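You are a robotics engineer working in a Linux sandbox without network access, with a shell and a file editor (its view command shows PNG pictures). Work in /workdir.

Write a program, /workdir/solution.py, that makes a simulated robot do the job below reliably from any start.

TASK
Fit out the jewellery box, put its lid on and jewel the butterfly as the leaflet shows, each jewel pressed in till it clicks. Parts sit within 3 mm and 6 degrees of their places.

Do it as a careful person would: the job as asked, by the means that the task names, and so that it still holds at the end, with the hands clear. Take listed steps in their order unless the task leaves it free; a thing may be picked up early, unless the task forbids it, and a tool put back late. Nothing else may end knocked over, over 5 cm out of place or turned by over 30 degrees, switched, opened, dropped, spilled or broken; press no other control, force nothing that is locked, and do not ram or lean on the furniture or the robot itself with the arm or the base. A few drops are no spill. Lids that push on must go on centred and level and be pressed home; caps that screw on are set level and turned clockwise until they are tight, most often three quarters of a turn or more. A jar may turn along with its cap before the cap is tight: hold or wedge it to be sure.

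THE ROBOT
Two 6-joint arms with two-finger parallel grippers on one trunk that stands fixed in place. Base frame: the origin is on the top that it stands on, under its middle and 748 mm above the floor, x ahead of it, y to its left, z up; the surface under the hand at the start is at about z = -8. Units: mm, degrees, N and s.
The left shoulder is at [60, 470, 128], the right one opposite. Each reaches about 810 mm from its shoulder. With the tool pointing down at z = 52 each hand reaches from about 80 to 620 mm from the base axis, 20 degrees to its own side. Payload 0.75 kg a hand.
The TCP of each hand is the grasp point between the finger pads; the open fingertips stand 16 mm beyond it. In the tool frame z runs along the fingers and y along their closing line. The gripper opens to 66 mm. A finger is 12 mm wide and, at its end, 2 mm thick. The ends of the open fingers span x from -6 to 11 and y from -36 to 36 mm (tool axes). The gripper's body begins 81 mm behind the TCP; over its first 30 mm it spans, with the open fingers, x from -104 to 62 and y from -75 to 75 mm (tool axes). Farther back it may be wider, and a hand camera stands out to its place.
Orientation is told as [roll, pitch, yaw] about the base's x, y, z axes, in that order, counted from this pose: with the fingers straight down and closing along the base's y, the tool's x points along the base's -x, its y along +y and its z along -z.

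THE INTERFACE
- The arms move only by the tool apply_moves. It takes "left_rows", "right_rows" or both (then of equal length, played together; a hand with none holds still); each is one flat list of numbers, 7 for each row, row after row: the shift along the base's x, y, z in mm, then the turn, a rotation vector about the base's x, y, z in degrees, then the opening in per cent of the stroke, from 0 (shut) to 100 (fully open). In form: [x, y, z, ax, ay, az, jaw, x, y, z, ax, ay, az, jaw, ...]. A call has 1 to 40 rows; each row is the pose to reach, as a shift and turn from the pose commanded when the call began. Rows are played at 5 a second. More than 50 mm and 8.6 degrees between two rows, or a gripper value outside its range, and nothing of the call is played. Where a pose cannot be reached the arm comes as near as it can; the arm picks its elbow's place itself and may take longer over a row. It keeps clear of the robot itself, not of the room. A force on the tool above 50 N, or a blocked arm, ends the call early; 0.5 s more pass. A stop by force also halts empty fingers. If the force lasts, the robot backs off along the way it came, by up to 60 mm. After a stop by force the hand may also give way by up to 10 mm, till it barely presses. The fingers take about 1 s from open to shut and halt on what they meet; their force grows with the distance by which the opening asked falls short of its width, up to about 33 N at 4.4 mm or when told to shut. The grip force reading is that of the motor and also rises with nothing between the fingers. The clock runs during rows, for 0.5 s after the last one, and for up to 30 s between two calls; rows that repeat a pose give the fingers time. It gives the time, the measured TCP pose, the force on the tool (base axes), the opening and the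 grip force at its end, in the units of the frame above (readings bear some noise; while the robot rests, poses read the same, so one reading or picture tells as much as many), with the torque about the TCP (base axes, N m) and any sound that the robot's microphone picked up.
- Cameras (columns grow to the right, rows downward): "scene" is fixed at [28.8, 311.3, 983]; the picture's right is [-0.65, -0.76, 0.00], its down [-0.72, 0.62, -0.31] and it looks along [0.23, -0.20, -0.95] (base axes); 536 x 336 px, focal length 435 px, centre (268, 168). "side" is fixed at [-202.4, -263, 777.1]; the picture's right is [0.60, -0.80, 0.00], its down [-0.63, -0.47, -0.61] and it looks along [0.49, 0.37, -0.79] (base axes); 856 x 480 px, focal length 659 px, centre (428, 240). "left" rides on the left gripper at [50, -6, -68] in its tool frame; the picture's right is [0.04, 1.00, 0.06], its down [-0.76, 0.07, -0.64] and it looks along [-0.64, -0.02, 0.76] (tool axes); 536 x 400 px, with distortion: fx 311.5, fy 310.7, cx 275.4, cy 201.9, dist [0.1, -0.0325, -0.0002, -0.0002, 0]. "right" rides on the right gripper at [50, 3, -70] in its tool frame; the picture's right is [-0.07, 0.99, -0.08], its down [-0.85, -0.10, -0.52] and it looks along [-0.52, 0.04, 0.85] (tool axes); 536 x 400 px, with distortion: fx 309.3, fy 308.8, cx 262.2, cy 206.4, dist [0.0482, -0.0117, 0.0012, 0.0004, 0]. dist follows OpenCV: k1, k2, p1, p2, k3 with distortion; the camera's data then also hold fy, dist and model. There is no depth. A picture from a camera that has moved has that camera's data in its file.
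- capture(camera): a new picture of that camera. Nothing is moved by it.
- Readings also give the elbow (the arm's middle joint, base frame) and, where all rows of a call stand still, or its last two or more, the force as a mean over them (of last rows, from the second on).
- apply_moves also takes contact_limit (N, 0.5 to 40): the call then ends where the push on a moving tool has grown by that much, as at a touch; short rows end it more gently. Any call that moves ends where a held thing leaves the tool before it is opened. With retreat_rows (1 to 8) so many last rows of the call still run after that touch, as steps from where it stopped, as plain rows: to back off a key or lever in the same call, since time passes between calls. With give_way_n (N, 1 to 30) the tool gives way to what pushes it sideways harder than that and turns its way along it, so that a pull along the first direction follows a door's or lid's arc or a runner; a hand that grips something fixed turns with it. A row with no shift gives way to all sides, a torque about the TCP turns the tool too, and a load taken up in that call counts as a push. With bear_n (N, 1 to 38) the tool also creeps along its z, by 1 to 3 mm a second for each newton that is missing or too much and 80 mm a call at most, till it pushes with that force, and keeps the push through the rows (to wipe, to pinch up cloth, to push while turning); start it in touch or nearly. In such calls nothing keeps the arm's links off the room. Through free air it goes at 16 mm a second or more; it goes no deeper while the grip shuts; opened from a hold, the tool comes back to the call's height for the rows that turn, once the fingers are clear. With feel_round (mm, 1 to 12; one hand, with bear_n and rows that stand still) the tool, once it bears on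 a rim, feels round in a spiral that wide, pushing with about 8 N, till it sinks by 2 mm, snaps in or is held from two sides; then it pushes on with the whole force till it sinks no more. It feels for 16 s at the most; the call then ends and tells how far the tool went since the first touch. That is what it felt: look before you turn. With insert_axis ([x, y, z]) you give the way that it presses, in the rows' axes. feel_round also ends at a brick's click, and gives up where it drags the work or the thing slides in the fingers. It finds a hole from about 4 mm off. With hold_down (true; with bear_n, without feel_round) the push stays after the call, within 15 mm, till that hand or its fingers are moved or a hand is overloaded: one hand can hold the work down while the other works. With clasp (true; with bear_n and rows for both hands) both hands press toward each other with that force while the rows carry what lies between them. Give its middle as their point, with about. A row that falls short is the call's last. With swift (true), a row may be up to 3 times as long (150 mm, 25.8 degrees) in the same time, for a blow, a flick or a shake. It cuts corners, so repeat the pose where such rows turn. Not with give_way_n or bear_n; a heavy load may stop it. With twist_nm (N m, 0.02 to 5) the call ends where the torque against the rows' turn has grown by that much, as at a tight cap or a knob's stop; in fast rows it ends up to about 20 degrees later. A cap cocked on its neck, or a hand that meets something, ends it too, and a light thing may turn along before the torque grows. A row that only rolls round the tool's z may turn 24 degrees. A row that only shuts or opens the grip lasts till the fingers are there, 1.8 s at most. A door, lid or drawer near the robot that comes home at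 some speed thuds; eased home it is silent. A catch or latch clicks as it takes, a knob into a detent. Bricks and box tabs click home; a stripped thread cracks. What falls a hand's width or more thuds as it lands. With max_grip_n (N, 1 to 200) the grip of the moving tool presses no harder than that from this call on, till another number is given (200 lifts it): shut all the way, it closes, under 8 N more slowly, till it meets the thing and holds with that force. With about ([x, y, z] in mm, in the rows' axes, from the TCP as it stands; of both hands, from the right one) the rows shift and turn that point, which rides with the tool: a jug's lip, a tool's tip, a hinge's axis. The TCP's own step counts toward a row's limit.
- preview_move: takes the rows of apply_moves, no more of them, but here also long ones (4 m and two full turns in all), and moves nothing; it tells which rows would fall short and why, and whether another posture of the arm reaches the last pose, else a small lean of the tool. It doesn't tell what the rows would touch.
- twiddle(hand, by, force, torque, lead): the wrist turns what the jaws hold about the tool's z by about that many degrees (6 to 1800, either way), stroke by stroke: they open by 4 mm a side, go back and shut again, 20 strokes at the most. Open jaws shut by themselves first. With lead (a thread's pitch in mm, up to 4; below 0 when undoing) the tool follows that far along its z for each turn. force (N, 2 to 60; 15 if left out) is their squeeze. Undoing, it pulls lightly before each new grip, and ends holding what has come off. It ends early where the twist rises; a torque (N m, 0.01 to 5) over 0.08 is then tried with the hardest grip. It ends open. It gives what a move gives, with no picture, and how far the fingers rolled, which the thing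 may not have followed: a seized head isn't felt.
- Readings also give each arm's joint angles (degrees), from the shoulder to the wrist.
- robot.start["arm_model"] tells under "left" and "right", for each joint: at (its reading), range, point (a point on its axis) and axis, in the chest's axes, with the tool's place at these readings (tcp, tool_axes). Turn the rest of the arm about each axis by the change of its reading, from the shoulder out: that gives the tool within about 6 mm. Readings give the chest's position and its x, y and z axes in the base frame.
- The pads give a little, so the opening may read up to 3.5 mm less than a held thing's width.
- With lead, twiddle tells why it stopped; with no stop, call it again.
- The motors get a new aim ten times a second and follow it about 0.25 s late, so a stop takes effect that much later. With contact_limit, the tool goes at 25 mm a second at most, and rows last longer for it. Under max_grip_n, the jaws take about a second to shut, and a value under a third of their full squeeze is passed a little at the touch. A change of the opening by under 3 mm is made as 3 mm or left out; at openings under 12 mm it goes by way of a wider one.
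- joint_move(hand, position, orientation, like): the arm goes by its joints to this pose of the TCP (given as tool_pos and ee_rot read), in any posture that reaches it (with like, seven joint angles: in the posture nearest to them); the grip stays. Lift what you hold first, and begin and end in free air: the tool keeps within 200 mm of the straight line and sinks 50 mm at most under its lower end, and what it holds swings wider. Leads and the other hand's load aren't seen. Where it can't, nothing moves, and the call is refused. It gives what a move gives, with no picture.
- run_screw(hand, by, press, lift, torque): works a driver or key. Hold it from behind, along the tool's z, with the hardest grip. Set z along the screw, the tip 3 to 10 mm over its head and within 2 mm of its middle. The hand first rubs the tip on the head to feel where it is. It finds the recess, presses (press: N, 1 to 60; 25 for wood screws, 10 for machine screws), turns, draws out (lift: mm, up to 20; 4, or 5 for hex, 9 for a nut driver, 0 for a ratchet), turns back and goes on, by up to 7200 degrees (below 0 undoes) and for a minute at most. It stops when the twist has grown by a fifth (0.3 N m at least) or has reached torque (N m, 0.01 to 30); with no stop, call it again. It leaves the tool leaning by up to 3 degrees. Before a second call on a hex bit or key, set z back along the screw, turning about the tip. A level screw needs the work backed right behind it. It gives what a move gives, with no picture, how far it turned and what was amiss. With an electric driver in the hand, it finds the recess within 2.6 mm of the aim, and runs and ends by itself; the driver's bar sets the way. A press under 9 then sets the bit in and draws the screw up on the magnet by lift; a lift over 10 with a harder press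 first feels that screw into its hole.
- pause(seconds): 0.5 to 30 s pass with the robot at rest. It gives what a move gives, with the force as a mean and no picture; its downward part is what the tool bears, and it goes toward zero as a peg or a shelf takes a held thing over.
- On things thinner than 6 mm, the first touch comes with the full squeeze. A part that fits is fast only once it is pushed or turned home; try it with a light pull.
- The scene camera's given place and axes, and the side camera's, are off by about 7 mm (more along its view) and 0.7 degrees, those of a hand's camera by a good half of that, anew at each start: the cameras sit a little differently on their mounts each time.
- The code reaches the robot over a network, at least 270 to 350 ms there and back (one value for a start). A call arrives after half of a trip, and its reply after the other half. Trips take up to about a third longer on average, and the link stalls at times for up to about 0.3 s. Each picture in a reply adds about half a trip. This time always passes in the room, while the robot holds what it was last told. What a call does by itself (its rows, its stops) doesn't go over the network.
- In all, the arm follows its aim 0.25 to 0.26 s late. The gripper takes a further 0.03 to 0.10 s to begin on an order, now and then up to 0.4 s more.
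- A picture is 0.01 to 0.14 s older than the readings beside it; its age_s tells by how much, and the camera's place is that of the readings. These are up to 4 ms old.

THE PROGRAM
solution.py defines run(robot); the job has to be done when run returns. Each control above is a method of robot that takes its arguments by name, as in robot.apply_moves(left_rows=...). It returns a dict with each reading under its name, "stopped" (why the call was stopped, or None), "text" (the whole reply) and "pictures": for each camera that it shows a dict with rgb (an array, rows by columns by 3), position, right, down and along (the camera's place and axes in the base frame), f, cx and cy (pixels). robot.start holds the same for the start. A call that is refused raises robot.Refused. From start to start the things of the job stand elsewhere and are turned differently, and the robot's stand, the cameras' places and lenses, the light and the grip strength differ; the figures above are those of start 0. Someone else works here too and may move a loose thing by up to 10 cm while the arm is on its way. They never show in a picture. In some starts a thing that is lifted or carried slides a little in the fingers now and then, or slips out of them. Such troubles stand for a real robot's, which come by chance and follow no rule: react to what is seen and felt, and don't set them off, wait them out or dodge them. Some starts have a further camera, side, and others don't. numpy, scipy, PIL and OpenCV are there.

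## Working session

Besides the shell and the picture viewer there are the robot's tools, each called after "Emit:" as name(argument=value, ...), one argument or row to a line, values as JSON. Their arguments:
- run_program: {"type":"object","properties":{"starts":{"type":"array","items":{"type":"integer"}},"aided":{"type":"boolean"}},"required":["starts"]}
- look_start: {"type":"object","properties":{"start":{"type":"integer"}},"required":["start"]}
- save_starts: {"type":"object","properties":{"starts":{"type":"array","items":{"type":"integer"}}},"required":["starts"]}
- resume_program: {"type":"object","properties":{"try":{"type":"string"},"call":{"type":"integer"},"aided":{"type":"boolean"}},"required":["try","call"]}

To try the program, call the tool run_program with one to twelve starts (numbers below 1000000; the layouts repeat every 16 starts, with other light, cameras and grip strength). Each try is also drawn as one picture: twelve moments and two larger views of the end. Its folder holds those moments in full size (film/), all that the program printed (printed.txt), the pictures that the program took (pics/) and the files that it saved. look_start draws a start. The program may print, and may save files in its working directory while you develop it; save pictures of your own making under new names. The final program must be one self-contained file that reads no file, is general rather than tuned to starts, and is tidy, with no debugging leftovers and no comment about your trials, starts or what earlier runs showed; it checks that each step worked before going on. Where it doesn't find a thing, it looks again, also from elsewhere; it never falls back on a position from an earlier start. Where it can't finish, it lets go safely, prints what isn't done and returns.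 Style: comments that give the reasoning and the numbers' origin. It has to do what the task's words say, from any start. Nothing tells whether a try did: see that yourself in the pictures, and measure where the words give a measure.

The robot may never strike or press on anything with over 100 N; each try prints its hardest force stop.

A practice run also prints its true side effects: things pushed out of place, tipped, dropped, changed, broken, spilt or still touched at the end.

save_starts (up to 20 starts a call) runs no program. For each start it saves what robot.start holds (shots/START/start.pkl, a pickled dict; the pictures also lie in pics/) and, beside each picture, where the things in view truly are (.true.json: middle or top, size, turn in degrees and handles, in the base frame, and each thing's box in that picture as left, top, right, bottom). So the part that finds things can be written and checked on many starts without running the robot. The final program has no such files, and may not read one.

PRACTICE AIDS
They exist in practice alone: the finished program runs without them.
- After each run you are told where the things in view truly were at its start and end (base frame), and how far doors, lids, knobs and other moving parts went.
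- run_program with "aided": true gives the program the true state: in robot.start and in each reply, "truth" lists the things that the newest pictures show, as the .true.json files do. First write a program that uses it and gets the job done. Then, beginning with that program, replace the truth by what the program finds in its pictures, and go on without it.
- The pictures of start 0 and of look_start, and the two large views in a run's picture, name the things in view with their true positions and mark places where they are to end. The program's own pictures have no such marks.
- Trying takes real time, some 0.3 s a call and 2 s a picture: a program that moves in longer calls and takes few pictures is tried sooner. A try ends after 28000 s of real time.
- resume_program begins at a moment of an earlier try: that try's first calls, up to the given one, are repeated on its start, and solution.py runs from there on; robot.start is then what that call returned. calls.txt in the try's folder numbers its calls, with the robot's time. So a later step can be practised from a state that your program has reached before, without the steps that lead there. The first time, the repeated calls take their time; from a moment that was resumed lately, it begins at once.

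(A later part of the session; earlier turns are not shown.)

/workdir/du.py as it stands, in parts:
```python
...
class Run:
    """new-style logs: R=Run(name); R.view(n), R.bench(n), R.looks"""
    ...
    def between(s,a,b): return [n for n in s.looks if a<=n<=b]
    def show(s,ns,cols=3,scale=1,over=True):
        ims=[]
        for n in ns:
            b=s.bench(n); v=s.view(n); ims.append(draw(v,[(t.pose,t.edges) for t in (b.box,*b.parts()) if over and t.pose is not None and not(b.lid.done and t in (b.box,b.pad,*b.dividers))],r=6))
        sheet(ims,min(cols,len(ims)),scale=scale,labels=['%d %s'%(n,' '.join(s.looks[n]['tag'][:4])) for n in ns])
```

```bash
cd /workdir && cat du.py && cat t44.py && cat src/30_view* src/40_shapes*
```

```text
import pickle,cv2,numpy as np
np.set_printoptions(precision=2,suppress=True,linewidth=200)
def load(r): return pickle.load(open(f'runs/{r}/log.pkl','rb'))
def sheet(ims,cols,out='v/a.png',scale=1,labels=None):
    o=[]
    for i,im in enumerate(ims):
        im=np.ascontiguousarray(np.clip(im,0,255).astype(np.uint8))
        if im.ndim==2: im=np.dstack([im]*3)
        if scale!=1: im=cv2.resize(im,None,fx=scale,fy=scale,interpolation=cv2.INTER_CUBIC if scale>1 else cv2.INTER_AREA)
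        im=im.copy(); cv2.putText(im,str(labels[i] if labels is not None else i),(3,14),0,0.45,(255,0,0),1); o.append(im)
    H=max(i.shape[0] for i in o); W=max(i.shape[1] for i in o)
    o=[np.pad(i,((0,H-i.shape[0]),(0,W-i.shape[1]),(0,0))) for i in o]
    while len(o)%cols: o.append(o[0]*0)
    cv2.imwrite(out,np.vstack([np.hstack(o[i:i+cols]) for i in range(0,len(o),cols)])[...,::-1])
class FR:
    def __init__(s,st): s.start=st
def replay(run,start=None):
    """bench + views of a run (final errors)"""
    import sol
    D=load(run); s=int(run.split('start')[1].split('_')[0]) if start is None else start
    b=sol.Bench(FR(pickle.load(open(f'shots/{s%16}/start.pkl','rb')))); st=D['state']; b.table=st['table']
    for a in b.arms: vars(a).update(st['arms'][a.name])
    for a in b.arms:
        if len(a.errors)==15: a.errors=np.insert(a.errors,9,[0,0,0])
    for t,p in zip(b.things,st['poses']): t.pose=p
    V={}
    for l in D['log']:
        if l['kind']!='look': continue
        p=dict(l['pic']); p['rgb']=cv2.imdecode(p['rgb'],1); v=sol.View(p); v.arm=getattr(b,l['h']); v.q=l['q']; v.gap=l['gap']; v.arm.register(v); v.n=l['n']; v.tag=l['tag']; v.truth=l['truth']; V[v.n]=v
    return b,V,D
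def draw(v,items,s=1,r=10):
    from sol import apply,inverse
    im=cv2.resize(v.rgb,None,fx=s,fy=s,interpolation=cv2.INTER_CUBIC)
    for T,edges in items:
        P=edges(apply(inverse(T),v.pose[:3,3]))[0] if callable(edges) else edges
        for u in v.project(apply(T,P)): cv2.circle(im,tuple(np.round(((np.clip(u,-999,999)+.5)*s-.5)*16).astype(int)),r,(255,255,0),-1,cv2.LINE_AA,4)
    return im
def crop(im,v,p,w,s=1):
    u=v.project(np.asarray(p,float)); return cv2.getRectSubPix(np.float32(im),(int(w*s),int(w*s)),tuple(map(float,(u+.5)*s-.5)))
def world(b,D,V=None):
    """truth frame -> my frame, from box and lid; and the truth list"""
    from sol import heading,wrap,pose,rot_z
    tr=[l for l in D['log'] if l['kind']=='scene'][0]; g=lambda s:[t for t in tr['truth'] if s in t['name']]
    box=g('box')[0]; a=[wrap(heading(b.box.pose[:3,0])-box['yaw'],180)]
    if g('lid'):
        lid=g('lid')[0]; a+=[wrap(heading(b.lid.pose[:3,0])-lid['yaw'])]+[heading(b.lid.pose[:3,3]-b.box.pose[:3,3])-heading(np.subtract(lid['centre'],box['centre']))]*2
    a=np.mean(a); return pose(b.box.pose[:3,3]-rot_z(a)@(*box['centre'][:2],box['foot_top_z'][0]),rot_z(a)),tr['truth'],tr['n']
S16=(17,18,19,20,21,22,25,26,29,30)
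import io
def thaw(st):
    import sol
    class U(pickle.Unpickler):
        def persistent_load(s,k): return getattr(sol,k,None)
    return U(io.BytesIO(st)).load()
class Run:
    """new-style logs: R=Run(name); R.view(n), R.bench(n), R.looks"""
    def __init__(s,r):
        s.D=load(r); s.looks={l['n']:l for l in s.D['log'] if l['kind']=='look'}; s.calls={l['n']:l for l in s.D['log']}
    def bench(s,n): return thaw(s.looks[n]['state'] if n in s.looks else s.D['marks'][n])
    def view(s,n,b=None):
        import sol
        l=s.looks[n]; b=b or s.bench(n); p=dict(l['pic']); p['rgb']=cv2.imdecode(p['rgb'],1); v=sol.View(p); v.arm=getattr(b,l['h']); v.q=l['q']; v.gap=l['gap']; v.arm.register(v); v.n=n; v.tag=l['tag']; v.truth=l['truth']; return v
    def between(s,a,b): return [n for n in s.looks if a<=n<=b]
    def show(s,ns,cols=3,scale=1,over=True):
        ims=[]
        for n in ns:
            b=s.bench(n); v=s.view(n); ims.append(draw(v,[(t.pose,t.edges) for t in (b.box,*b.parts()) if over and t.pose is not None and not(b.lid.done and t in (b.box,b.pad,*b.dividers))],r=6))
        sheet(ims,min(cols,len(ims)),scale=scale,labels=['%d %s'%(n,' '.join(s.looks[n]['tag'][:4])) for n in ns])
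# crops round the part in work: run:call ...
from du import *; from sol import *; import sys
ims=[];L=[];RR={}
for a in sys.argv[1:]:
    r,n=a.split(':'); n=int(n); R=RR.get(r) or RR.setdefault(r,Run(r)); b=R.bench(n); v=R.view(n,b)
    P=[p for p in b.parts() if p.host is not None and not p.done]; p=min(P,key=lambda p:norm(v.project(p.pose[:3,3])-(268,150)))
    w=50*v.focal[0]/norm(p.pose[:3,3]-v.pose[:3,3]); s=4
    for it in ([],[(p.pose,p.edges)]):
        ims.append(cv2.resize(crop(draw(v,it,s,20),v,p.pose[:3,3],w,s),(260,260))); L.append(a[-6:])
sheet(ims,6,labels=L)

# ---------------------------------------------------------------------------------------------
# Pictures, and fitting the edges of a known shape to them.
# ---------------------------------------------------------------------------------------------

# Kinds of edge, and the mix of red, green and blue that shows each.
ANY, BRIGHTER, REDDER, PINK, PURPLE, BLUE, TEAL = range(7)
CONTRASTS = np.array([[0, 0, 0], [0.33, 0.33, 0.33], [0.9, -0.7, 0],
                      [0.89, -1.34, 0.45], [0.5, -1.37, 0.87], [-0.64, -0.13, 0.77], [-1, 1, 0]], np.float32)
# The stones' hues as the cameras see them: log(red / green) + i log(blue / green).
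HUES = {PINK: 0.54 + 0.24j, PURPLE: 0.35 + 0.55j, BLUE: -0.27 + 0.34j, TEAL: -0.68 + 0j}
GREY, DARK = "grey", "dark"


class View:
    """A picture with its lens, and the best guess of where the camera was."""

    def __init__(self, picture):
        self.rgb = np.asarray(picture["rgb"], np.float32)
        self.focal = np.array([picture["f"], picture.get("fy", picture["f"])])
        # The given centre counts from the picture's corner, OpenCV from the first pixel's middle.
        self.centre = np.array([picture["cx"], picture["cy"]]) - 0.5
        self.dist = np.array(picture.get("dist", np.zeros(5)), float)
        axes = np.array([picture["right"], picture["down"], picture["along"]]).T
        self.pose = pose(picture["position"], Rotation.from_matrix(axes).as_matrix())
        self.free = np.ones(self.rgb.shape[:2], np.uint8)      # 0 where the hand hides the room

    def pixels(self, points):
        """Where points of the camera's frame appear; those far out of sight land off the picture."""
        depth = np.maximum(points[..., 2], 1.0)
        x, y = points[..., 0] / depth, points[..., 1] / depth
        k1, k2, p1, p2 = self.dist[:4]
        r2 = np.minimum(x * x + y * y, 2.0)
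        bend = 1 + k1 * r2 + k2 * r2 * r2 + 2 * np.clip(p1 * y + p2 * x, -0.05, 0.05)
        return np.stack([x * bend + p2 * r2, y * bend + p1 * r2], -1) * self.focal + self.centre

    def trace(self, T, points, directions):
        """The pixels of edge points of a shape at this pose in the camera's frame, and the normals to their left."""
        pixels = self.pixels(apply(T, points))
        return pixels, unit(self.pixels(apply(T, points + 0.1 * directions)) - pixels)[:, ::-1] * [1, -1]

    def project(self, points):
        return self.pixels(apply(inverse(self.pose), points))

    def shows(self, pixels):
        return sample(self.free, pixels, cv2.INTER_NEAREST) > 0

    def without(self, things):
        """The same view with these things blanked out."""
        view = copy.copy(self)
        view.free = self.free.copy()
        for thing in things:
            outline = cv2.convexHull(self.project(apply(thing.pose, thing.hull)).clip(-9999, 9999).astype(np.int32))
            cv2.fillConvexPoly(view.free, outline, 0)
            cv2.polylines(view.free, [outline], True, 0, 3)
        return view


def sample(image, pixels, how=cv2.INTER_LINEAR):
    """The image's values at an array of pixel positions; 0 outside it."""
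    where = np.asarray(pixels, np.float32)
    shape = where.shape[:-1] + image.shape[2:]
    if where.size == 0:
        return np.zeros(shape, image.dtype)
    where = np.clip(where, -99, 9999).reshape(len(where) if where.ndim > 2 else 1, -1, 2)
    return cv2.remap(image, where, None, how).reshape(shape)


def tint(rgb, colour):
    """From 0 to 1, how well pixels have a stone's colour, or are GREY or DARK like a jewel's metal back."""
    light = np.log(rgb + 20)
    hue = light[..., 0] - light[..., 1] + 1j * (light[..., 2] - light[..., 1])
    if colour == DARK:
        return np.clip(0.7 * (np.log(275) - light[..., 1]), 0, 1)
    if colour == GREY:
        return np.clip(1.2 - np.abs(hue - 0.02 - 0.05j) / 0.22, 0, 1)
    return np.clip((hue / HUES[colour]).real - 1.3 * np.abs((hue / HUES[colour]).imag), 0, 1)


def clear_step(rgb, kind):
    """How large a step has to be to count as clear: dark wood shows only faint ones, and hues go by ratios."""
    return np.where(kind >= PINK, (rgb + 20) / 8, np.sqrt(rgb.mean(-1, keepdims=True) + 20))


def slopes(rgb, seen, kind, blur):
    """A map of the steps: vectors of a length up to 1, across each. Where it may go either way, angles count twice."""
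    rgb = cv2.GaussianBlur(rgb, (0, 0), 0.8)
    slope = cv2.Sobel(rgb, -1, 1, 0, scale=0.25) + 1j * cv2.Sobel(rgb, -1, 0, 1, scale=0.25)
    slope /= clear_step(rgb, kind)
    slope = (slope ** 2).mean(2) if kind == ANY else slope @ CONTRASTS[kind]
    slope *= cv2.erode(seen.astype(np.uint8), np.ones((7, 7))) / (np.abs(slope) + 0.7)
    return cv2.GaussianBlur(np.dstack([slope.real, slope.imag]).astype(np.float32), (0, 0), blur)


def wanted_slopes(normals, signs):
    """What that map has to show at edges with these normals."""
    way = normals @ [1, 1j]
    way = np.where(signs == ANY, way ** 2, way * np.sign(signs))
    return np.c_[way.real, way.imag].astype(np.float32)


def edge_candidates(view, pixels, normals, signs, reach):
    """The steps in colour along each normal: (offsets in pixels, strengths from 0 to 1).

    A sign tells what has to rise along the normal (or, with a minus, to fall).
    """
    offsets = np.arange(-reach - 1.5, reach + 1.6, 0.5)
    line = pixels[:, None] + offsets[:, None] * normals[:, None]
    beside = normals[:, None, ::-1] * [1, -1]
    profile = sum(sample(view.rgb, line + k * beside, cv2.INTER_CUBIC) for k in (-1, 0, 1)) / 3
    step = profile[:, 3:] - profile[:, :-3]
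    step /= clear_step(cv2.blur(profile, (15, 1))[:, 1:-2].clip(0), np.abs(signs)[:, None, None])
    size = np.einsum("nkc,nc->nk", step, CONTRASTS[np.abs(signs)] * np.sign(signs)[:, None])
    size = np.where(signs[:, None] == ANY, norm(step) / np.sqrt(3), size)
    seen = view.shows(line)
    before, here, after = size[:, :-2], size[:, 1:-1], size[:, 2:]
    peak = (here > before) & (here >= after) & (here > 0.25) & seen[:, :-5] & seen[:, 5:]
    fine = 0.25 * (before - after) / np.minimum(before - 2 * here + after, -1e-6)
    strength = np.where(peak, here ** 2 / (here ** 2 + 1.0), 0)
    best = np.argsort(-strength, axis=1)[:, :5]
    return (np.take_along_axis(offsets[2:-3] + 0.25 + fine * peak, best, 1),
            np.take_along_axis(strength, best, 1))


class Fit:
    """What fit_edges found: the values, and the number and the share of edges seen."""

    def __init__(self, values, found, sought):
        self.values, self.found = values, found
        self.share = found / max(sought, 1)


def fit_edges(targets, covariance, reaches, start=None):
    """Adjust some values till the edges of shapes fall on steps in the pictures.

    A target is (view, edges, place): place(values) is the shape's pose in the camera's frame, and
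    edges(eye) gives the points, directions and signs of the edges that an eye at that point of the
    shape's frame sees. The values are expected near zero, with that covariance. Every point is drawn
    to all steps near it, softly; the reach (pixels) and the softness shrink from round to round.
    """
    prior = np.linalg.inv(covariance)
    count = len(prior)
    values = np.zeros(count) if start is None else np.array(start, float)
    for reach in reaches:
        rows, offsets, strengths = [], [], []
        for view, edges, place in targets:
            T = place(values)
            points, directions, signs = edges(inverse(T)[:3, 3])
            pixels, normals = view.trace(T, points, directions)
            keep = view.shows(pixels - 2 * normals) & view.shows(pixels + 2 * normals)
            if keep.sum() < 3:
                continue
            points, pixels, normals = points[keep], pixels[keep], normals[keep]
            moves = [view.pixels(apply(place(values + 0.01 * e), points)) - pixels for e in np.eye(count)]
            rows.append(np.einsum("kni,ni->nk", np.array(moves), normals) / 0.01)
            offset, strength = edge_candidates(view, pixels, normals, signs[keep], reach)
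            offsets.append(offset)
            strengths.append(strength)
        if not rows:
            return Fit(values, 0, 0)
        rows, offsets, strengths = np.vstack(rows), np.vstack(offsets), np.vstack(strengths)
        change = np.zeros(count)
        for softness in np.geomspace(reach / 2, reach / 4, 8):
            miss = offsets - (rows @ change)[:, None]
            pull = strengths * np.exp(-0.5 * (miss / softness) ** 2)
            pull /= pull.sum(1, keepdims=True) + 0.3
            # Neighbouring points err together, so each counts as if it were a pixel or more off.
            pull /= max(softness, 1.0) ** 2
            information = rows.T @ (rows * pull.sum(1, keepdims=True))
            change = np.linalg.solve(information + prior, rows.T @ (pull * offsets).sum(1) - prior @ values)
        values = values + change
    hits = (np.abs(offsets - (rows @ change)[:, None]) < 1.0) & (strengths > 0.1)
    return Fit(values, hits.any(1).sum(), len(rows))


def line_edges(corners, sign=ANY, spacing=4.0, closed=False):
    """Edge points along a chain of corners. The sign tells what is more on the left of the way, as it is seen."""
    corners = np.array(corners, float)
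    sides = np.diff(np.vstack([corners, corners[:closed]]), axis=0)
    ends = np.round(np.cumsum(norm(sides)) / spacing).astype(int)
    counts = np.diff(ends, prepend=0)
    side = np.repeat(np.arange(len(sides)), counts)
    shares = 1 - (ends[side] - np.arange(len(side)) - 0.5) / counts[side]
    return corners[side] + sides[side] * shares[:, None], unit(sides)[side], np.full(len(side), sign)


def rectangle_edges(half_x, half_y, z, sign=ANY, spacing=4.0):
    corners = [(half_x, half_y, z), (-half_x, half_y, z), (-half_x, -half_y, z), (half_x, -half_y, z)]
    return line_edges(corners, sign, spacing, closed=True)


def circle_edges(centre, radius, count, sign=ANY):
    spokes = ring(1, count)
    return np.asarray(centre) + radius * spokes, np.cross(Z, spokes), np.full(count, sign)


def join(*edges):
    return tuple(np.concatenate(part) for part in zip(*edges))


def select(edges, keep):
    return tuple(part[keep] for part in edges)


def unhidden(edges, eye, blocks):
    """Those edge points that no block (lowest corner, highest corner) hides from the eye."""
    points = edges[0]
    ray = eye - points + 1e-9
    keep = np.ones(len(points), bool)
    for low, high in blocks:
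        a, b = (np.add(low, 0.1) - points) / ray, (np.add(high, -0.1) - points) / ray
        keep &= np.minimum(a, b).max(1).clip(0) > np.maximum(a, b).min(1)
    return select(edges, keep)


class Outline:
    """The outline of a convex body, given by points on it, as an eye sees it."""

    def __init__(self, points, eye):
        right = unit(np.cross(Z + 1e-4 * X, eye))
        self.eye, self.axes = eye, np.c_[right, np.cross(unit(eye), right), -unit(eye)]
        self.corners = points[cv2.convexHull(self.flat(points).astype(np.float32), returnPoints=False)[:, 0]]

    def flat(self, points):
        seen = (points - self.eye) @ self.axes
        return seen[:, :2] / seen[:, 2:] * norm(self.eye)

    def edges(self, sign, spacing):
        return line_edges(self.corners, sign, spacing, closed=True)

    def covers(self, edges):
        corners = self.flat(self.corners)
        inward = unit(np.roll(corners, -1, 0) - corners)[:, ::-1] * [-1, 1]
        return (self.flat(edges[0]) @ inward.T - (corners * inward).sum(1) > -0.01).all(1)


def level_grid(middle, cell, count):
    steps = (np.arange(count) - (count - 1) / 2) * cell
    return np.stack(np.broadcast_arrays(steps[:, None], steps, 0), -1) + middle


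def top_down(view, places):
    """The picture as it lies on a grid of places, and which of them are seen."""
    pixels = view.project(places)
    return sample(view.rgb, pixels), view.shows(pixels)


def spots(flat, places, colour, largest):
    """(strength, place) of the lone spots of a colour, up to a width, that top-down pictures agree on."""
    def disc(width):
        return cv2.getStructuringElement(cv2.MORPH_ELLIPSE, (int(width / cell) | 1,) * 2)

    cell, total = places[1, 0, 0] - places[0, 0, 0], 0
    for rgb, seen in flat:
        # Closing fills in glints and grooves, the small opening wipes out lines, the large one is the background.
        tinted = cv2.morphologyEx(np.float32(tint(rgb, colour) * seen), cv2.MORPH_CLOSE, disc(6))
        behind = cv2.dilate(cv2.erode(np.where(seen, tinted, 1), disc(largest)) * seen, disc(largest))
        total = total + (cv2.morphologyEx(tinted, cv2.MORPH_OPEN, disc(2 if colour in HUES else 10)) - behind).clip(0)
    mean = cv2.GaussianBlur(np.float32(total / (sum(seen for _, seen in flat) + 0.5)), (0, 0), largest / 8 / cell)
    peaks = np.argwhere((mean == cv2.dilate(mean, disc(0.8 * largest))) & (mean > 0.06))
    around = sample(mean, peaks[:, None, ::-1] + ring(0.62 * largest / cell, 24)[:, :2])
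    return [(mean[i, j] - np.sort(rim)[-2], places[i, j]) for (i, j), rim in zip(peaks, around)]


def scan(views, edges, middle, radius, yaws, cell, count=3):
    """The best few level poses of a shape around a point, by how well its level edges meet steps.

    Gives (score, pose) pairs. The shape's origin stays at the point's height.
    """
    points, directions, signs = select(edges, np.abs(edges[1][:, 2]) < 0.01)
    half, rim = int(radius / cell), int(norm(points[:, :2]).max() / cell) + 2
    size, width = 2 * (half + rim) + 1, 2 * half + 1
    fields = {}
    for z, kind in set(zip(points[:, 2], np.abs(signs))):
        flat = [top_down(view, level_grid(middle + Z * z, cell / 2, 2 * size)) for view in views]
        field = sum(slopes(rgb, seen, kind, 1.2) for rgb, seen in flat) / (sum(seen for _, seen in flat) + 1)[..., None]
        fields[z, kind] = cv2.split(cv2.resize(field.astype(np.float32), (size, size), interpolation=cv2.INTER_AREA))
    scores = np.zeros((len(yaws), width, width), np.float32)
    for score, yaw in zip(scores, yaws):
        corners = (points @ rot_z(yaw).T / cell).round().astype(int) + rim
        wanted = wanted_slopes((directions @ rot_z(yaw + 90).T)[:, [1, 0]], signs)
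        for (i, j, _), z, sign, weights in zip(corners, points[:, 2], signs, wanted):
            for weight, field in zip(weights, fields[z, abs(sign)]):
                score += weight * field[i:i + width, j:j + width]
    scores /= len(points)
    found = []
    for _ in range(count):
        k, i, j = np.unravel_index(scores.argmax(), scores.shape)
        found.append((scores[k, i, j], pose(np.add(middle, ((i - half) * cell, (j - half) * cell, 0)), rot_z(yaws[k]))))
        scores[max(k - 3, 0):k + 4, max(i - 3, 0):i + 4, max(j - 3, 0):j + 4] = -1
    return found


def match(views, edges, turns, places, blur):
    """For a small shape that may lie any way up: each turn at its best place, the best first."""
    middle, scores = places.mean(0), np.zeros((len(turns), len(places)))
    for view in views:
        fields, shifts = {}, (view.project(places) - view.project(middle))[:, None]
        for score, R in zip(scores, turns):
            T = inverse(view.pose) @ pose(middle, R)
            points, directions, signs = edges(inverse(T)[:3, 3])
            pixels, normals = view.trace(T, points, directions)
            wanted = wanted_slopes(normals, signs)
            for kind in set(np.abs(signs)):
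                if kind not in fields:
                    fields[kind] = slopes(view.rgb, view.free, kind, blur * view.focal[0] / norm(T[:3, 3]))
                these = np.abs(signs) == kind
                score += np.einsum("pek,ek->p", sample(fields[kind], pixels[these] + shifts), wanted[these])
            score -= 0.1 * view.shows(pixels).sum()            # or else the turn with the most edges wins
    return [pose(places[scores[k].argmax()], turns[k]) for k in np.argsort(-scores.max(1))]


def fit_pose(views, edges, T, spread, reaches, starts=((0, 0, 0),), axes=np.eye(4)):
    """Refine a shape's pose. Spread: how far it may be off along and about these axes (a pose in its own frame).

    The arm bends a little with its posture, so the pictures before the last may each be off by a millimetre.
    """
    def place(k, values):
        slip = values[6 + 2 * k:][:2] if k < len(views) - 1 else (0, 0)
        return shifted(seen[k] @ twist_pose(values[:6]) @ back, (*slip, 0))

    seen, back = [inverse(view.pose) @ T @ axes for view in views], inverse(axes)
    targets = [(view, edges, partial(place, k)) for k, view in enumerate(views)]
    covariance = np.diag(np.r_[spread, np.ones(2 * len(views) - 2)] ** 2)
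    fit = max((fit_edges(targets, covariance, reaches, np.r_[start, np.zeros(len(covariance) - len(start))])
               for start in starts), key=lambda fit: fit.found)
    # Going by way of a twist keeps rounding errors from piling up over many fits.
    fit.pose = twist_pose(pose_twist(T @ axes @ twist_pose(fit.values[:6]) @ back))
    return fit

# ---------------------------------------------------------------------------------------------
# The kit. Its sizes are measured from rectified hand-camera pictures of the parts.
# ---------------------------------------------------------------------------------------------

# Box: origin under its middle, x along it, the clasp toward -y. Pairs of ribs form 5 mm slots.
BOX_X, BOX_Y, BOX_TOP, WALL, FLOOR, SLOT_X = 90.0, 65.0, 50.0, 9.0, 10.0, 28.7
INNER_X, INNER_Y = BOX_X - WALL, BOX_Y - WALL
BOX_BLOCKS = [((-BOX_X, -BOX_Y, 0), (BOX_X, -INNER_Y, BOX_TOP)), ((-BOX_X, INNER_Y, 0), (BOX_X, BOX_Y, BOX_TOP)),
              ((-BOX_X, -BOX_Y, 0), (-INNER_X, BOX_Y, BOX_TOP)), ((INNER_X, -BOX_Y, 0), (BOX_X, BOX_Y, BOX_TOP)),
              ((-BOX_X, -BOX_Y, 0), (BOX_X, BOX_Y, FLOOR))]

# Lid: origin in the middle of the wings' face, the head toward +y. The body is its handle.
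LID_HOLES = np.array([(side * x, y, 0) for x, y in ((30, 20), (26, -16), (58, 10), (62, 38), (50, -34))
                      for side in (1, -1)], float)
HOLE_RADIUS = 3.55
LID_FACE, LID_ON_BOX = 16.5, 60.5        # the face's height when the lid lies on the table, and on the box
HANDLE_BLOCK = ((-9, -36, 0), (9, 30, 23))
# A right wing: a point inside it, and the outline's distance from there at every 10 degrees.
WINGS = [((46, 26), [36.7, 38.3, 40.7, 44.0, 47.2, 45.6, 40.0, 35.3, 31.9, 29.5, 27.7, 26.5,
                     25.8, 25.5, 25.9, 26.9, 28.4, 30.4, 33.0, 36.0, 38.2, 41.5, 40.6, 35.8,
                     31.2, 28.9, 27.8, 27.6, 28.4, 30.1, 32.8, 35.0, 36.0, 35.7, 35.5, 35.9]),
         ((39, -27), [31.9, 30.7, 29.7, 28.1, 26.5, 24.8, 23.6, 23.1, 23.1, 23.7, 25.0, 27.2,
                      31.7, 36.1, 37.7, 33.4, 30.8, 29.4, 26.7, 24.5, 22.7, 21.7, 21.1, 21.2,
                      21.7, 22.9, 24.5, 26.5, 29.0, 31.6, 34.6, 36.4, 36.4, 35.9, 35.1, 33.6])]

# Board on which the parts come: origin under its middle; it has loose holes for the jewels' pegs.
BOARD_X, BOARD_Y, BOARD_TOP = 102.0, 92.0, 11.0
BOARD_HOLES = grid((-84, -42, 0, 42, 84), (-72, -30), (BOARD_TOP,))

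# Outline of the +y finger as its camera sees it (tool frame, jaws shut): back, tip, inner edge.
FINGER = np.array([(17.8, 25.5, -37.8), (7.0, 1.5, 16.1), (6.9, 0.1, 16.1), (-2.9, 0, 15.85), (-24.7, 6.1, -44.1)])
MIRROR_X, MIRROR_Y = np.array([-1, 1, 1]), np.array([1, -1, 1])


def with_mirror_image(edges, mirror):
    return join(edges, (edges[0] * mirror, -edges[1] * mirror, edges[2]))


def finger_edges(gap):
    return with_mirror_image(line_edges(FINGER + Y * gap / 2, -BRIGHTER, 1.5), MIRROR_Y)


def box_edges(eye):
    # The box's edges are rounded off, so they show a little inside its true size. The rim is seen against the
    # box's own darker side where that shows, else against the mat.
    points, directions, _ = rectangle_edges(BOX_X - 0.15, BOX_Y - 0.15, BOX_TOP)
    outward = np.cross(directions, Z)
    side_shows = ((eye - points) * outward).sum(1) > 0
    edges = [(points - 0.4 * outward * side_shows[:, None], directions, np.where(side_shows, BRIGHTER, REDDER)),
             rectangle_edges(INNER_X + 0.2, INNER_Y + 0.2, BOX_TOP),
             rectangle_edges(INNER_X + 0.2, INNER_Y + 0.2, FLOOR + 0.3, BRIGHTER),
             rectangle_edges(BOX_X - 0.4, BOX_Y - 0.4, 1.8, REDDER, 8)]
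    edges += [line_edges([corner, corner + Z * BOX_TOP])
              for corner in grid((-1, 1), (-1, 1)) * (BOX_X - 0.4, BOX_Y - 0.4, 0)]
    return unhidden(join(*edges), eye, [(np.add(low, 0.6), np.add(high, -0.6)) for low, high in BOX_BLOCKS])


def wing_edges():
    edges = []
    for middle, radii in WINGS:
        outline = CubicSpline(np.arange(37) * 10, radii + radii[:1], bc_type="periodic")
        points = ring(1, 72) * outline(np.arange(72) * 5)[:, None] + (*middle, 0)
        directions = unit(np.roll(points, -1, 0) - np.roll(points, 1, 0))
        # Close to the body the wings run into each other and have no outline.
        keep = (points[:, 0] > 13) & ((np.abs(points[:, 1]) > 5) | (points[:, 0] > 44))
        edges.append(select((points, directions, np.full(72, BRIGHTER)), keep))
    return with_mirror_image(join(*edges), MIRROR_X)


BUTTERFLY = join(wing_edges(), *[circle_edges(hole, HOLE_RADIUS, 12, -BRIGHTER) for hole in LID_HOLES])


def lid_edges(eye):
    return unhidden(BUTTERFLY, eye, [HANDLE_BLOCK])


def board_edges(eye):
    return join(rectangle_edges(BOARD_X, BOARD_Y, BOARD_TOP),
                *[circle_edges(hole, HOLE_RADIUS, 12, -BRIGHTER) for hole in BOARD_HOLES])


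# The loose parts have their origins in their middles.
DIVIDER_HALF, DIVIDER_TOP = 2.0, 14.0
PAD_HALVES = np.array([22.5, 25.0, 15.5])
PAD_BLOCK = grid((-22.5, 22.5), (-24.5, 24.5), (-15.5, 4.5))
BALL = np.vstack([ring(np.cos(a), 16, np.sin(a)) for a in np.radians([0, 22, 45, 68, 90])])
PAD_ROLLS = [np.vstack([BALL * 5.8 + corner for corner in grid((-16.5, 16.5), (y - 2.6, y + 2.6), (8.5,))])
             for y in (-16.7, 0, 16.7)]
# A jewel's origin is in the middle of its metal bezel; the peg is under that and the coloured crown on top.
BEZEL, PEG_RADIUS, PEG_END = 4.5, 3.0, 10.5
SMALL, LARGE = 9.0, 12.0


def divider_edges(half):
    """The light top face of a divider; that of the long one is parted by its notches."""
    notches = np.add.outer((-SLOT_X, SLOT_X), (-3.8, 3.8)).ravel() if half > 70 else []
    edges = []
    for a, b in np.reshape([-half, *notches, half], (-1, 2)):
        corners = np.array([(a, -1, 1), (b, -1, 1), (b, 1, 1), (a, 1, 1), (a, -1, 1)]) * (1, DIVIDER_HALF, DIVIDER_TOP)
        # Only the short ends tell where it is along its length, so their points lie closer.
        edges += [line_edges(corners[k:k + 2], BRIGHTER, 0.7 if k % 2 else 4) for k in range(4)]
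    return join(*edges)


def pad_edges(eye, in_cell=False):
    """The pad's purple outline, and its rolls, which are lighter than their grooves and than the gaps in its cell."""
    block = Outline(PAD_BLOCK, eye)
    rolls = [Outline(points, eye) for points in sorted(PAD_ROLLS, key=lambda points: norm(points.mean(0) - eye))]
    rim = block.edges(PURPLE, 2.5)
    edges = [] if in_cell else [select(rim, ~np.any([roll.covers(rim) for roll in rolls], 0))]
    for k, roll in enumerate(rolls):
        rim = roll.edges(PURPLE, 2.5)
        inner = np.any([other.covers(rim) for other in [block] + rolls[k + 1:]], 0) | in_cell
        rim[2][inner] = BRIGHTER
        hidden = [nearer.covers(rim) for nearer in rolls[:k]] + [inner & (eye[2] < 0.3 * norm(eye))]
        edges.append(select(rim, ~np.any(hidden, 0)))
    return join(*edges)


def jewel_edges(radius, colour, eye):
    stone, foot = radius - 1.1, 0.96 * radius
    crown = Outline(np.vstack([ring(stone, 32, BEZEL), ring(0.8 * stone, 16, BEZEL + 0.32 * radius),
                               ring(0.42 * stone, 8, BEZEL + 0.44 * radius)]), eye)
    bezel = Outline(np.vstack([ring(radius, 32, BEZEL), ring(foot, 32, -BEZEL)]), eye)
    peg = Outline(np.vstack([ring(PEG_RADIUS, 16, -BEZEL), ring(PEG_RADIUS, 16, 1.4 - PEG_END),
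                             ring(PEG_RADIUS - 1, 8, 0.4 - PEG_END)]), eye)
    top, middle, bottom = crown.edges(colour, 1.2), bezel.edges(ANY, 2.2), peg.edges(ANY, 1.8)
    if eye[2] > BEZEL:
        # Close to the bright rim, the bezel's own faint outline would be taken for it.
        by_rim = Outline(ring(radius + 1.5, 16, BEZEL), eye).covers(middle)
        return join(top, select(middle, ~by_rim), select(bottom, ~bezel.covers(bottom)))
    girdle = circle_edges(Z * BEZEL, radius, 48, colour)
    back = line_edges(ring(foot, 32, -BEZEL)[::-1], ANY, 1.4, closed=True)
    return join(select(top, ~bezel.covers(top)), select(girdle, crown.covers(girdle) & (girdle[0] @ (eye * [1, 1, 0]) > 0)),
                select(middle, np.abs(middle[0][:, 2]) < BEZEL - 0.1), select(back, ~peg.covers(back)), bottom)
```

```bash
cd /workdir && export OMP_NUM_THREADS=1 && python3 -c "
from du import *
R=Run('023_start74')
print(R.between(682,686),R.between(440,444),R.between(498,501),R.between(691,695),R.between(759,763))
R.show(R.between(682,686)+R.between(498,501)+R.between(759,763),cols=3,over=False)
"
```

```text
[684, 686] [442, 444] [499, 501] [693, 695] [761, 763]
```

View /workdir/v/a.png

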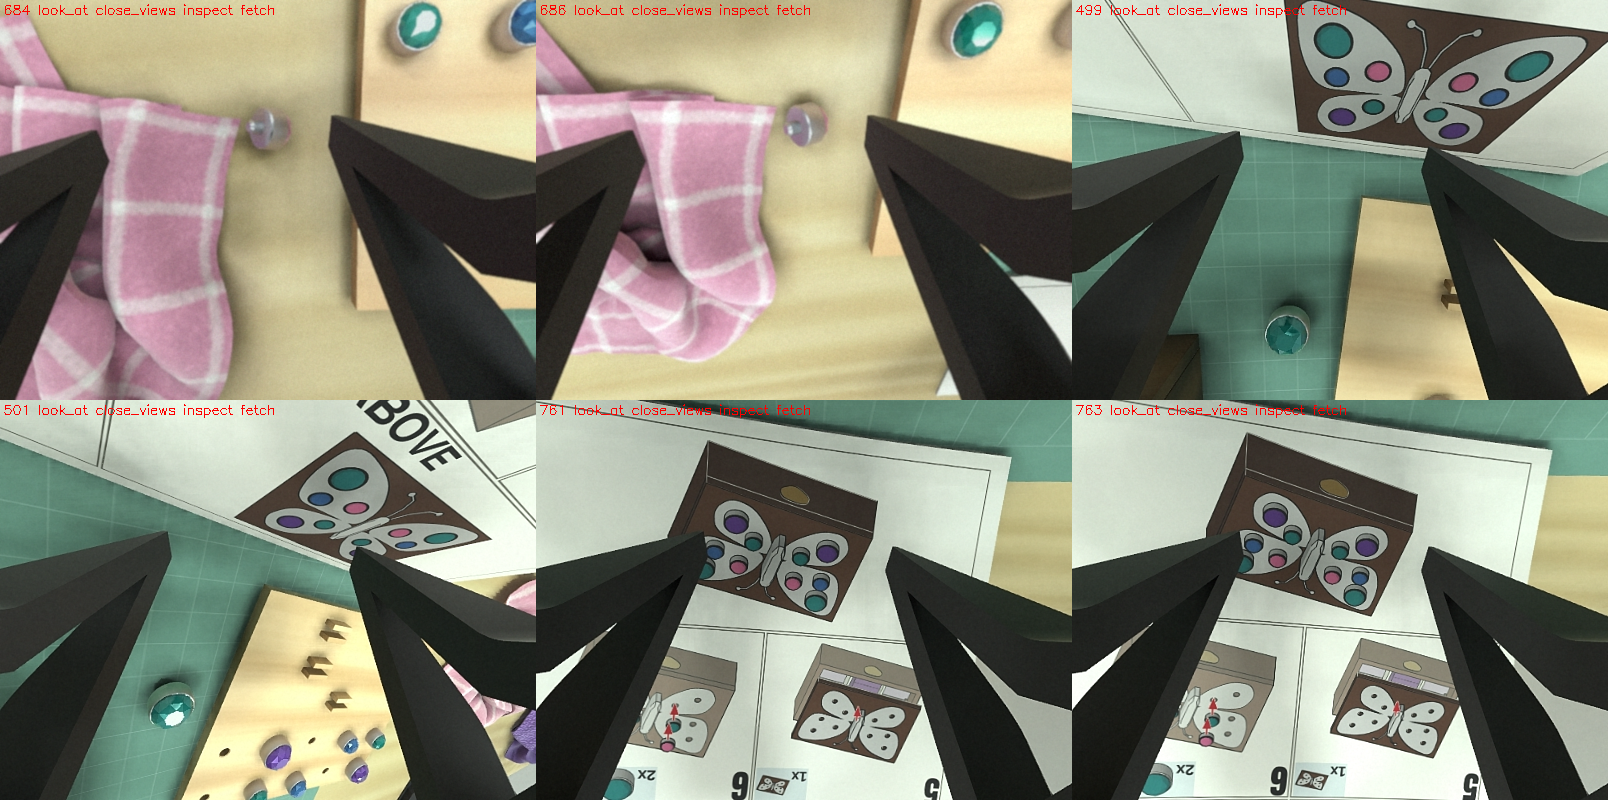

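```bash
cd /workdir && cat src/50_bench* && ls runs | cut -d_ -f1 | uniq -c | tail -8 && cat t45.py t46.py
```

```text
# ---------------------------------------------------------------------------------------------
# The bench: how the hands get about without touching anything, and how they are calibrated.
# ---------------------------------------------------------------------------------------------

CRUISE = 105.0           # of the lowest point of hand and load over the table; the lidded box is 82 mm high
TRUNK_RADIUS = 60.0


def finger_points(gap):
    """Points on the outside of both fingers, which widen like wedges from their tips (tool frame)."""
    points = WEDGE + Y * gap / 2
    return np.vstack([points, points * MIRROR_Y])


WEDGE = np.array([(x, y, TIP[2] - back) for back in (0, 3, 6, 10, 15, 21, 28, 36, 45, 54)
                  for x in np.linspace(-3.5 - 0.36 * back, 7.5 + 0.2 * back, 4) for y in (0.1 * back, 2 + 0.44 * back)])


def hand_turn(yaw, lean=(0, 0, 0)):
    """The fingers pointing down, turned by the yaw and then leant by a rotation vector."""
    return rot(lean) @ rot_z(yaw) @ FINGERS_DOWN


class Bench:
    """The arms and the things, with the ways to look at those and to calibrate on them."""

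    def __init__(self, robot):
        self.robot = robot
        self.left, self.right = self.arms = Arm(robot, "left"), Arm(robot, "right")
        self.working = None
        self.table = -5.0
        self.box, self.board, self.lid, self.pad = Box(), Board(), Lid(), Pad()
        self.dividers = [Divider("long divider", 80.5), Divider("short divider", 55.5), Divider("short divider", 55.5)]
        self.jewels = []
        self.sightings = []
        self.blanks = []         # places where a part was looked for in vain

    def parts(self):
        return [*self.dividers, self.pad, self.lid, *self.jewels]

    def placed(self, but=None):
        """The things that are known to lie about."""
        return [thing for thing in (self.box, self.board, *self.parts())
                if not thing.lost and thing not in (but, self.left.load, self.right.load)]

    def gaps(self, points, but=None):
        """How near these points come to the trunk, to the leaflet and to each block of the things close by."""
        # The leaflet stands behind the kit and leans back; the wall here is a safe stand-in for it.
        behind = max([420] + [apply(thing.pose, thing.hull)[:, 0].max() + 15 for thing in self.placed()
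                              if thing is but or thing not in self.jewels])
        gaps = [norm(points[:, :2]).min() - TRUNK_RADIUS, behind + (points @ (-1, 0, 0.5)).min() - 0.5 * self.table]
        for thing in self.placed(but):
            if norm(points - thing.pose[:3, 3]).min() < norm(thing.hull).max() + 60:
                gaps += list(thing.distances(points).min(0))
        return np.array(gaps)

    def hand_gaps(self, T, opening, but=None):
        """The same for a hand, and the table. The coarse points of its body count as 8 mm nearer."""
        fingers, body = apply(T, finger_points(opening)), apply(T, HAND_POINTS)
        return np.r_[self.gaps(fingers, but), fingers[:, 2].min() - self.table + 2,
                     self.gaps(body, but) - 8, body[:, 2].min() - self.table - 8]

    def nearer_arm(self, point):
        return min(self.arms, key=lambda arm: norm(arm.shoulder - point))

    def lifted(self, arm, T):
        return shifted(T, Z * max(self.table + CRUISE - arm.lowest(T), 0))

    def park(self):
        if self.working:
            self.travel(self.working, pose((300, 1.15 * self.working.shoulder[1], 230), FINGERS_DOWN))
        self.working = None

    def travel(self, arm, T):
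        """Bring a hand to a pose in free air, over the top of the things, while the other keeps out of the way."""
        if self.working is not arm:
            self.park()
        self.working = arm
        if not arm.aim_known:
            arm.glide(self.lifted(arm, arm.tool()), step=20)
            arm.rehome(arm.tool())
        start = arm.tool()
        if norm((T - start)[:2, 3]) < 25 and np.abs(wrap(arm.joints_for(T) - arm.q)).max() < 15:
            return arm.glide(T, step=20)
        arm.swing(self.lifted(arm, start), self.lifted(arm, T), T)

    def viewpoints(self, arm, point, distance, aside=0.0):
        """Poses of a hand in reach, with their joints, from which its camera sees a point above the fingers."""
        sight = apply(arm.mount, unit((aside, -0.4 if arm.load else -0.22, 1)) * distance)
        leans = np.vstack([(0, 0, 0), ring(14, 6), ring(28, 8)])
        for yaw, lean in itertools.product(range(-180, 180, 20), leans):
            R = hand_turn(yaw, lean)
            T = pose(point - R @ sight, R)
            if arm.lowest(T) > self.table + (CRUISE if arm.load else 0.3 * min(distance, 200)) and arm.margin(T) > 3:
                yield T, arm.joints_for(T)

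    def hidden(self, point, T, arm):
        """Whether something stands between a point and the camera of a hand at this pose."""
        way = unit((T @ arm.mount)[:3, 3] - point)
        return self.gaps(point + np.outer(np.arange(24, 100, 3), way)).min() < 2

    def look_at(self, arm, point, distance, way=-Z, unlike=()):
        """A picture of a point, taken about along a way, with little travel, and not from where others were."""
        def cost(option):
            eye = (option[0] @ arm.mount)[:3, 3]
            crowd = sum(max(28 - angle_between(eye - point, view.pose[:3, 3] - point), 0) for view in unlike)
            return angle_between(point - eye, way) + 0.15 * np.abs(option[1] - arm.q).max() + 2 * crowd

        if arm.opening < STROKE and not arm.load:
            arm.jaws(STROKE)
        for stretch in (1, 1.25, 1.6, 2, 2.5):
            clear = (T for T, _ in sorted(self.viewpoints(arm, point, distance * stretch), key=cost)
                     if self.hand_gaps(T, STROKE).min() > 0.11 * min(distance, 200))
            options = list(itertools.islice(clear, 25))
            if options:
                self.travel(arm, min(options, key=lambda T: self.hidden(point, T, arm)))
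                return arm.look().without([arm.load] if arm.load else [])
        raise Trouble(f"the {arm.name} camera cannot get a view of {np.round(point)}")

    def circle(self, arm, point, count):
        """Pictures of a point from poses as unlike each other as can be, so that every joint's error shows."""
        options = []
        for distance, aside in itertools.product(range(220, 500, 50), (0, 0.4, -0.4)):
            if (distance < 330 and not aside) or len(options) < 60:
                options += [(T, q) for T, q in self.viewpoints(arm, point, distance, aside)
                            if angle_between((T @ arm.mount)[:3, 3] - point, Z) < 54
                            and self.hand_gaps(T, STROKE).min() > 24]
        if not options:
            return
        joints = np.array([q for _, q in options]) * (2, 1.5, 1, 2, 2, 1)
        chosen = [norm(joints - joints.mean(0)).argmin()]
        while len(chosen) < count:
            chosen.append(norm(joints[:, None] - joints[chosen]).min(1).argmax())
        for index in sorted(chosen, key=lambda index: joints[index, 5] * -np.sign(arm.q[5])):
            self.travel(arm, options[index][0])
            yield arm.look()

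    def height(self, thing):
        """How high the origin of box or lid is over the table."""
        return 0.0 if thing is self.box else LID_ON_BOX if self.lid.pressed else LID_FACE

    def spot(self, thing, views, middle, radius):
        """The box or the lid in pictures whose own pose may be centimetres and degrees off; or None."""
        middle = np.r_[middle[:2], self.table + self.height(thing)]
        guesses = scan(views, thing.edges(Z * 1000), middle, radius, range(0, 360, 4), 4, 4)
        fits = [fit_pose(views, thing.edges, T, (15, 15, 15, 4, 4, 4), COARSE, grid([0], [0], (-10, 0, 10)))
                for _, T in guesses]
        return best_fit([fit for fit in fits if fit.found > 170 - 8 * len(thing.guests)], 0.8)

    def sight(self, thing, view, middle, radius):
        fit = self.spot(thing, [view], middle, radius)
        if fit:
            self.sightings.append((thing, view, inverse(view.pose) @ fit.pose))
            thing.pose, thing.lost = level(fit.pose), False
        return fit

    def adjust(self):
        """Fit the arms' errors and the table's height so that box and lid lie level and alike in all pictures.

        True if all but one of them agree in the end; otherwise something was moved in between.
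        """
        spread = np.r_[np.tile([1, 0.5, 0.5, 3, 3, 4, 6, 6, 6, 0.5, 0.5, 0.5, 2, 2, 2, 0.4, 0.4, 0.4], 2), 8]
        pairs = np.array([(i, j) for i, j in itertools.combinations(range(len(self.sightings)), 2)
                          if self.sightings[i][0] is self.sightings[j][0]], int).reshape(-1, 2)
        heights = [self.height(thing) for thing, _, _ in self.sightings]

        def misses(values, scale):
            self.left.errors, self.right.errors, (rise,) = np.split(values * spread, (18, 36))
            self.table = rise - 5
            T = np.array([view.arm.tool(view.q) @ view.arm.mount @ seen for _, view, seen in self.sightings])
            places = np.c_[T[:, :2, 3], heading(T[:, :, 0].T)]
            apart = places[pairs[:, 0]] - places[pairs[:, 1]]
            apart[:, 2] = 2 * wrap(apart[:, 2], 180)
            # One picture gives a place to about 0.5 mm and a tilt to about 0.006.
            off = np.r_[(T[:, 2, 3] - heights - self.table) / 0.5, T[:, :2, 2].ravel() / 0.006, apart.ravel() / 1.5]
            return np.r_[np.sign(off) * scale * np.sqrt(np.log1p((off / scale) ** 2)), values]

        values = np.zeros(37)
        for scale in (20, 6, 1.5):
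            best = least_squares(misses, values, args=(scale,), max_nfev=15, ftol=1e-4)
            values = best.x
        misses(values, scale)
        for arm, slope in zip(self.arms, np.split(best.jac / spread, (18, 36), axis=1)):
            arm.certainty = slope.T @ slope
        seen_at = {}
        for thing, view, seen in self.sightings:
            view.arm.register(view)
            T = view.pose @ seen
            thing.pose = pose((*T[:2, 3], self.table + self.height(thing)), rot_z(heading(T[:3, 0])))
            seen_at.setdefault(thing, []).append(T[:2, 3])
        return sum((norm(places - np.median(places, 0)) > 5).sum() for places in seen_at.values()) < 2

    def polish(self, arm, views, things):
        """Refine an arm's errors on the edges of things that stand level, in pictures from all round."""
        def moved(k, values):
            *shift, yaw = values[18 + 4 * k:][:4]
            return things[k].pose @ pose(shift, rot_z(yaw))

        def place(view, k, values):
            return inverse(arm.tool(view.q, arm.errors + values[:18]) @ arm.mount) @ moved(k, values)

        views = [view for view in views if view.arm is arm]
        covariance = block_diag(np.linalg.inv(arm.certainty), *[np.diag([3, 3, 0.4, 2]) ** 2] * len(things))
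        fit = fit_edges([(view, thing.edges, partial(place, view, k))
                         for view in views for k, thing in enumerate(things)], covariance, FINE)
        arm.errors = arm.errors + fit.values[:18]
        for k, thing in enumerate(things):
            thing.pose = moved(k, fit.values)
        for view in views:
            arm.register(view)

    def calibrate(self):
        """Find the errors of cameras and arms, and where box and lid lie."""
        for arm in self.arms:
            arm.rehome(shifted(arm.tool(), Z * 15))
            views = []
            for opening in (20, 42, STROKE):
                arm.jaws(opening)
                views.append(arm.look())
            arm.fit_mount(views)
        self.working = self.right
        for _ in range(4):
            self.sightings, missing = [], [self.box, self.lid]
            for point in grid((280, 200, 340), (150, 400, 0, 570, 280, -150)):
                if missing:
                    view = self.look_at(self.left, point, 380)
                    missing = [thing for thing in missing if not self.sight(thing, view, point, 220)]
            if missing:
                raise Trouble(f"the {missing[0].name} is nowhere to be seen")
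            # The left hand sees the box both before and after the right one, so a move in between would show.
            for arm, thing, count in ((self.left, self.lid, 6), (self.left, self.box, 8),
                                      (self.right, self.box, 10), (self.left, self.box, 2)):
                for view in self.circle(arm, thing.pose[:3, 3] + Z * 30 * (thing is self.box), count):
                    self.sight(thing, view, thing.pose[:3, 3], 130)
            if self.adjust():
                return
            self.left.errors = self.right.errors = np.zeros(18)
        raise Trouble("the pictures of box and lid do not agree")
     10 016
      6 017
     10 018
      1 019
     10 020
     12 021
     12 022
     12 023
# collect top-down stacks of all surveys
from du import *; from sol import *; import sys,glob,os
out=[]
for d in sorted(glob.glob('runs/0[12]*')):
    r=os.path.basename(d)
    try:
        R=Run(r); groups=[]; cur=[]
        for n in sorted(R.looks):
            if 'take_stock' in R.looks[n]['tag'] and ('survey' in R.looks[n]['tag'] or 'circle' in R.looks[n]['tag']): cur.append(n)
            elif cur: groups.append(cur); cur=[]
        if cur: groups.append(cur)
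        for g in groups[:3]:
            if len(g)>19: continue
            later=[n for n in R.looks if n>g[-1]]; b=R.bench(min(later) if later else g[-1])
            views=[R.view(n,b) for n in g if 'survey' in R.looks[n]['tag']]
            middle=np.array([290,b.box.pose[1,3]-250,b.table]); cell=2.0; places=level_grid(middle+Z*16,cell,280)
            known=[t for t in b.placed() if t is not b.board and (t not in b.jewels or t.done)]
            flat=[top_down(v.without(known),places) for v in views]
            T={}
            for n in g:
                for t in R.looks[n]['truth']:
                    if t['name'].endswith('jewel') and t['centre'][2]<40: T[tuple(t['centre'])]=t
            out.append(dict(r=r,n=g[-1],middle=middle,flat=[(np.uint8(a),s) for a,s in flat],truth=list(T.values()),box=b.box.pose,board=b.board.pose))
    except Exception as e: print(r,repr(e)[:80])
print(len(out)); pickle.dump(out,open('surv.pkl','wb'))
from du import *; from sol import *; import sys,time
np.set_printoptions(precision=2)
S=pickle.load(open('surv.pkl','rb'))
def blobs(flat,places,width,wb=0.5,sig=3.0,rad=20,kth=1,N=12):
    cell=places[1,0,0]-places[0,0,0]
    shifts=(ring(rad/cell,N)[:,:2]).round().astype(int); total=0; count=0
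    for rgb,seen in flat:
        light=cv2.GaussianBlur(np.log(rgb+20)@np.float32([[1,0,0],[-1,-1,wb],[0,1,0]]),(0,0),sig/cell)
        seen=cv2.erode(np.float32(seen),np.ones((7,7)))[...,None]
        both=np.array([seen*np.roll(seen,s,(0,1)) for s in shifts])
        total=total+both*np.array([light-np.roll(light,s,(0,1)) for s in shifts]); count=count+both
    d=total/(count+0.5); m=unit(np.median(d,0))
    sc=np.float32(np.sort((d*m).sum(-1),0)[kth])
    peaks=np.argwhere((sc==cv2.dilate(sc,np.ones((11,11))))&(sc>0.05))
    return [(sc[i,j],places[i,j]) for i,j in peaks]
def old(flat,places,C):
    return [(s*(0.7 if c==GREY else 1),p) for c in C for s,p in spots(flat,places,c,32)]
def grade(L,s):
    L=sorted([l for l in L if l[1][0]<440 and not (np.abs(apply(inverse(s['box']),l[1])[:2])<(90,65)).all()],key=lambda l:-l[0]); K=[]
    for l in L:
        if all(norm(l[1]-k[1])>15 for k in K): K.append(l)
    tr=[max([k[0] for k in K if norm((k[1]-t['centre'])[:2])<18],default=0) for t in s['truth']]
    fa=np.array([k[0] for k in K if all(norm((k[1]-t['centre'])[:2])>=18 for t in s['truth'])])
    return np.array(tr),np.array([(fa>x).sum() for x in tr]),fa
if __name__=='__main__':
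  seen=set()
  M={'dark':partial(old,C=[DARK]),'new':partial(old,C=[GREY,DARK,*HUES])}
  for s in S:
    odd=[t['tilt']>60 for t in s['truth']]; key=s['r'][4:]
    if key in seen: continue
    seen.add(key)
    places=level_grid(s['middle']+Z*16,2.0,280); flat=[(np.float32(a),m) for a,m in s['flat']]
    o=[]
    for k,f in M.items():
        tr,rk,fa=grade(f(flat,places),s); o.append('%s %.2f r%d f%d'%(k,tr[odd].min() if any(odd) else tr.min(),rk[odd].max() if any(odd) else rk.max(),(fa>0.13).sum()))
    if any(odd) or rk.max()>0 or tr.min()<0.2: print(s['r'],s['n'],[t['tilt'] for t in s['truth'] if t['tilt']>60],' | '.join(o))
```

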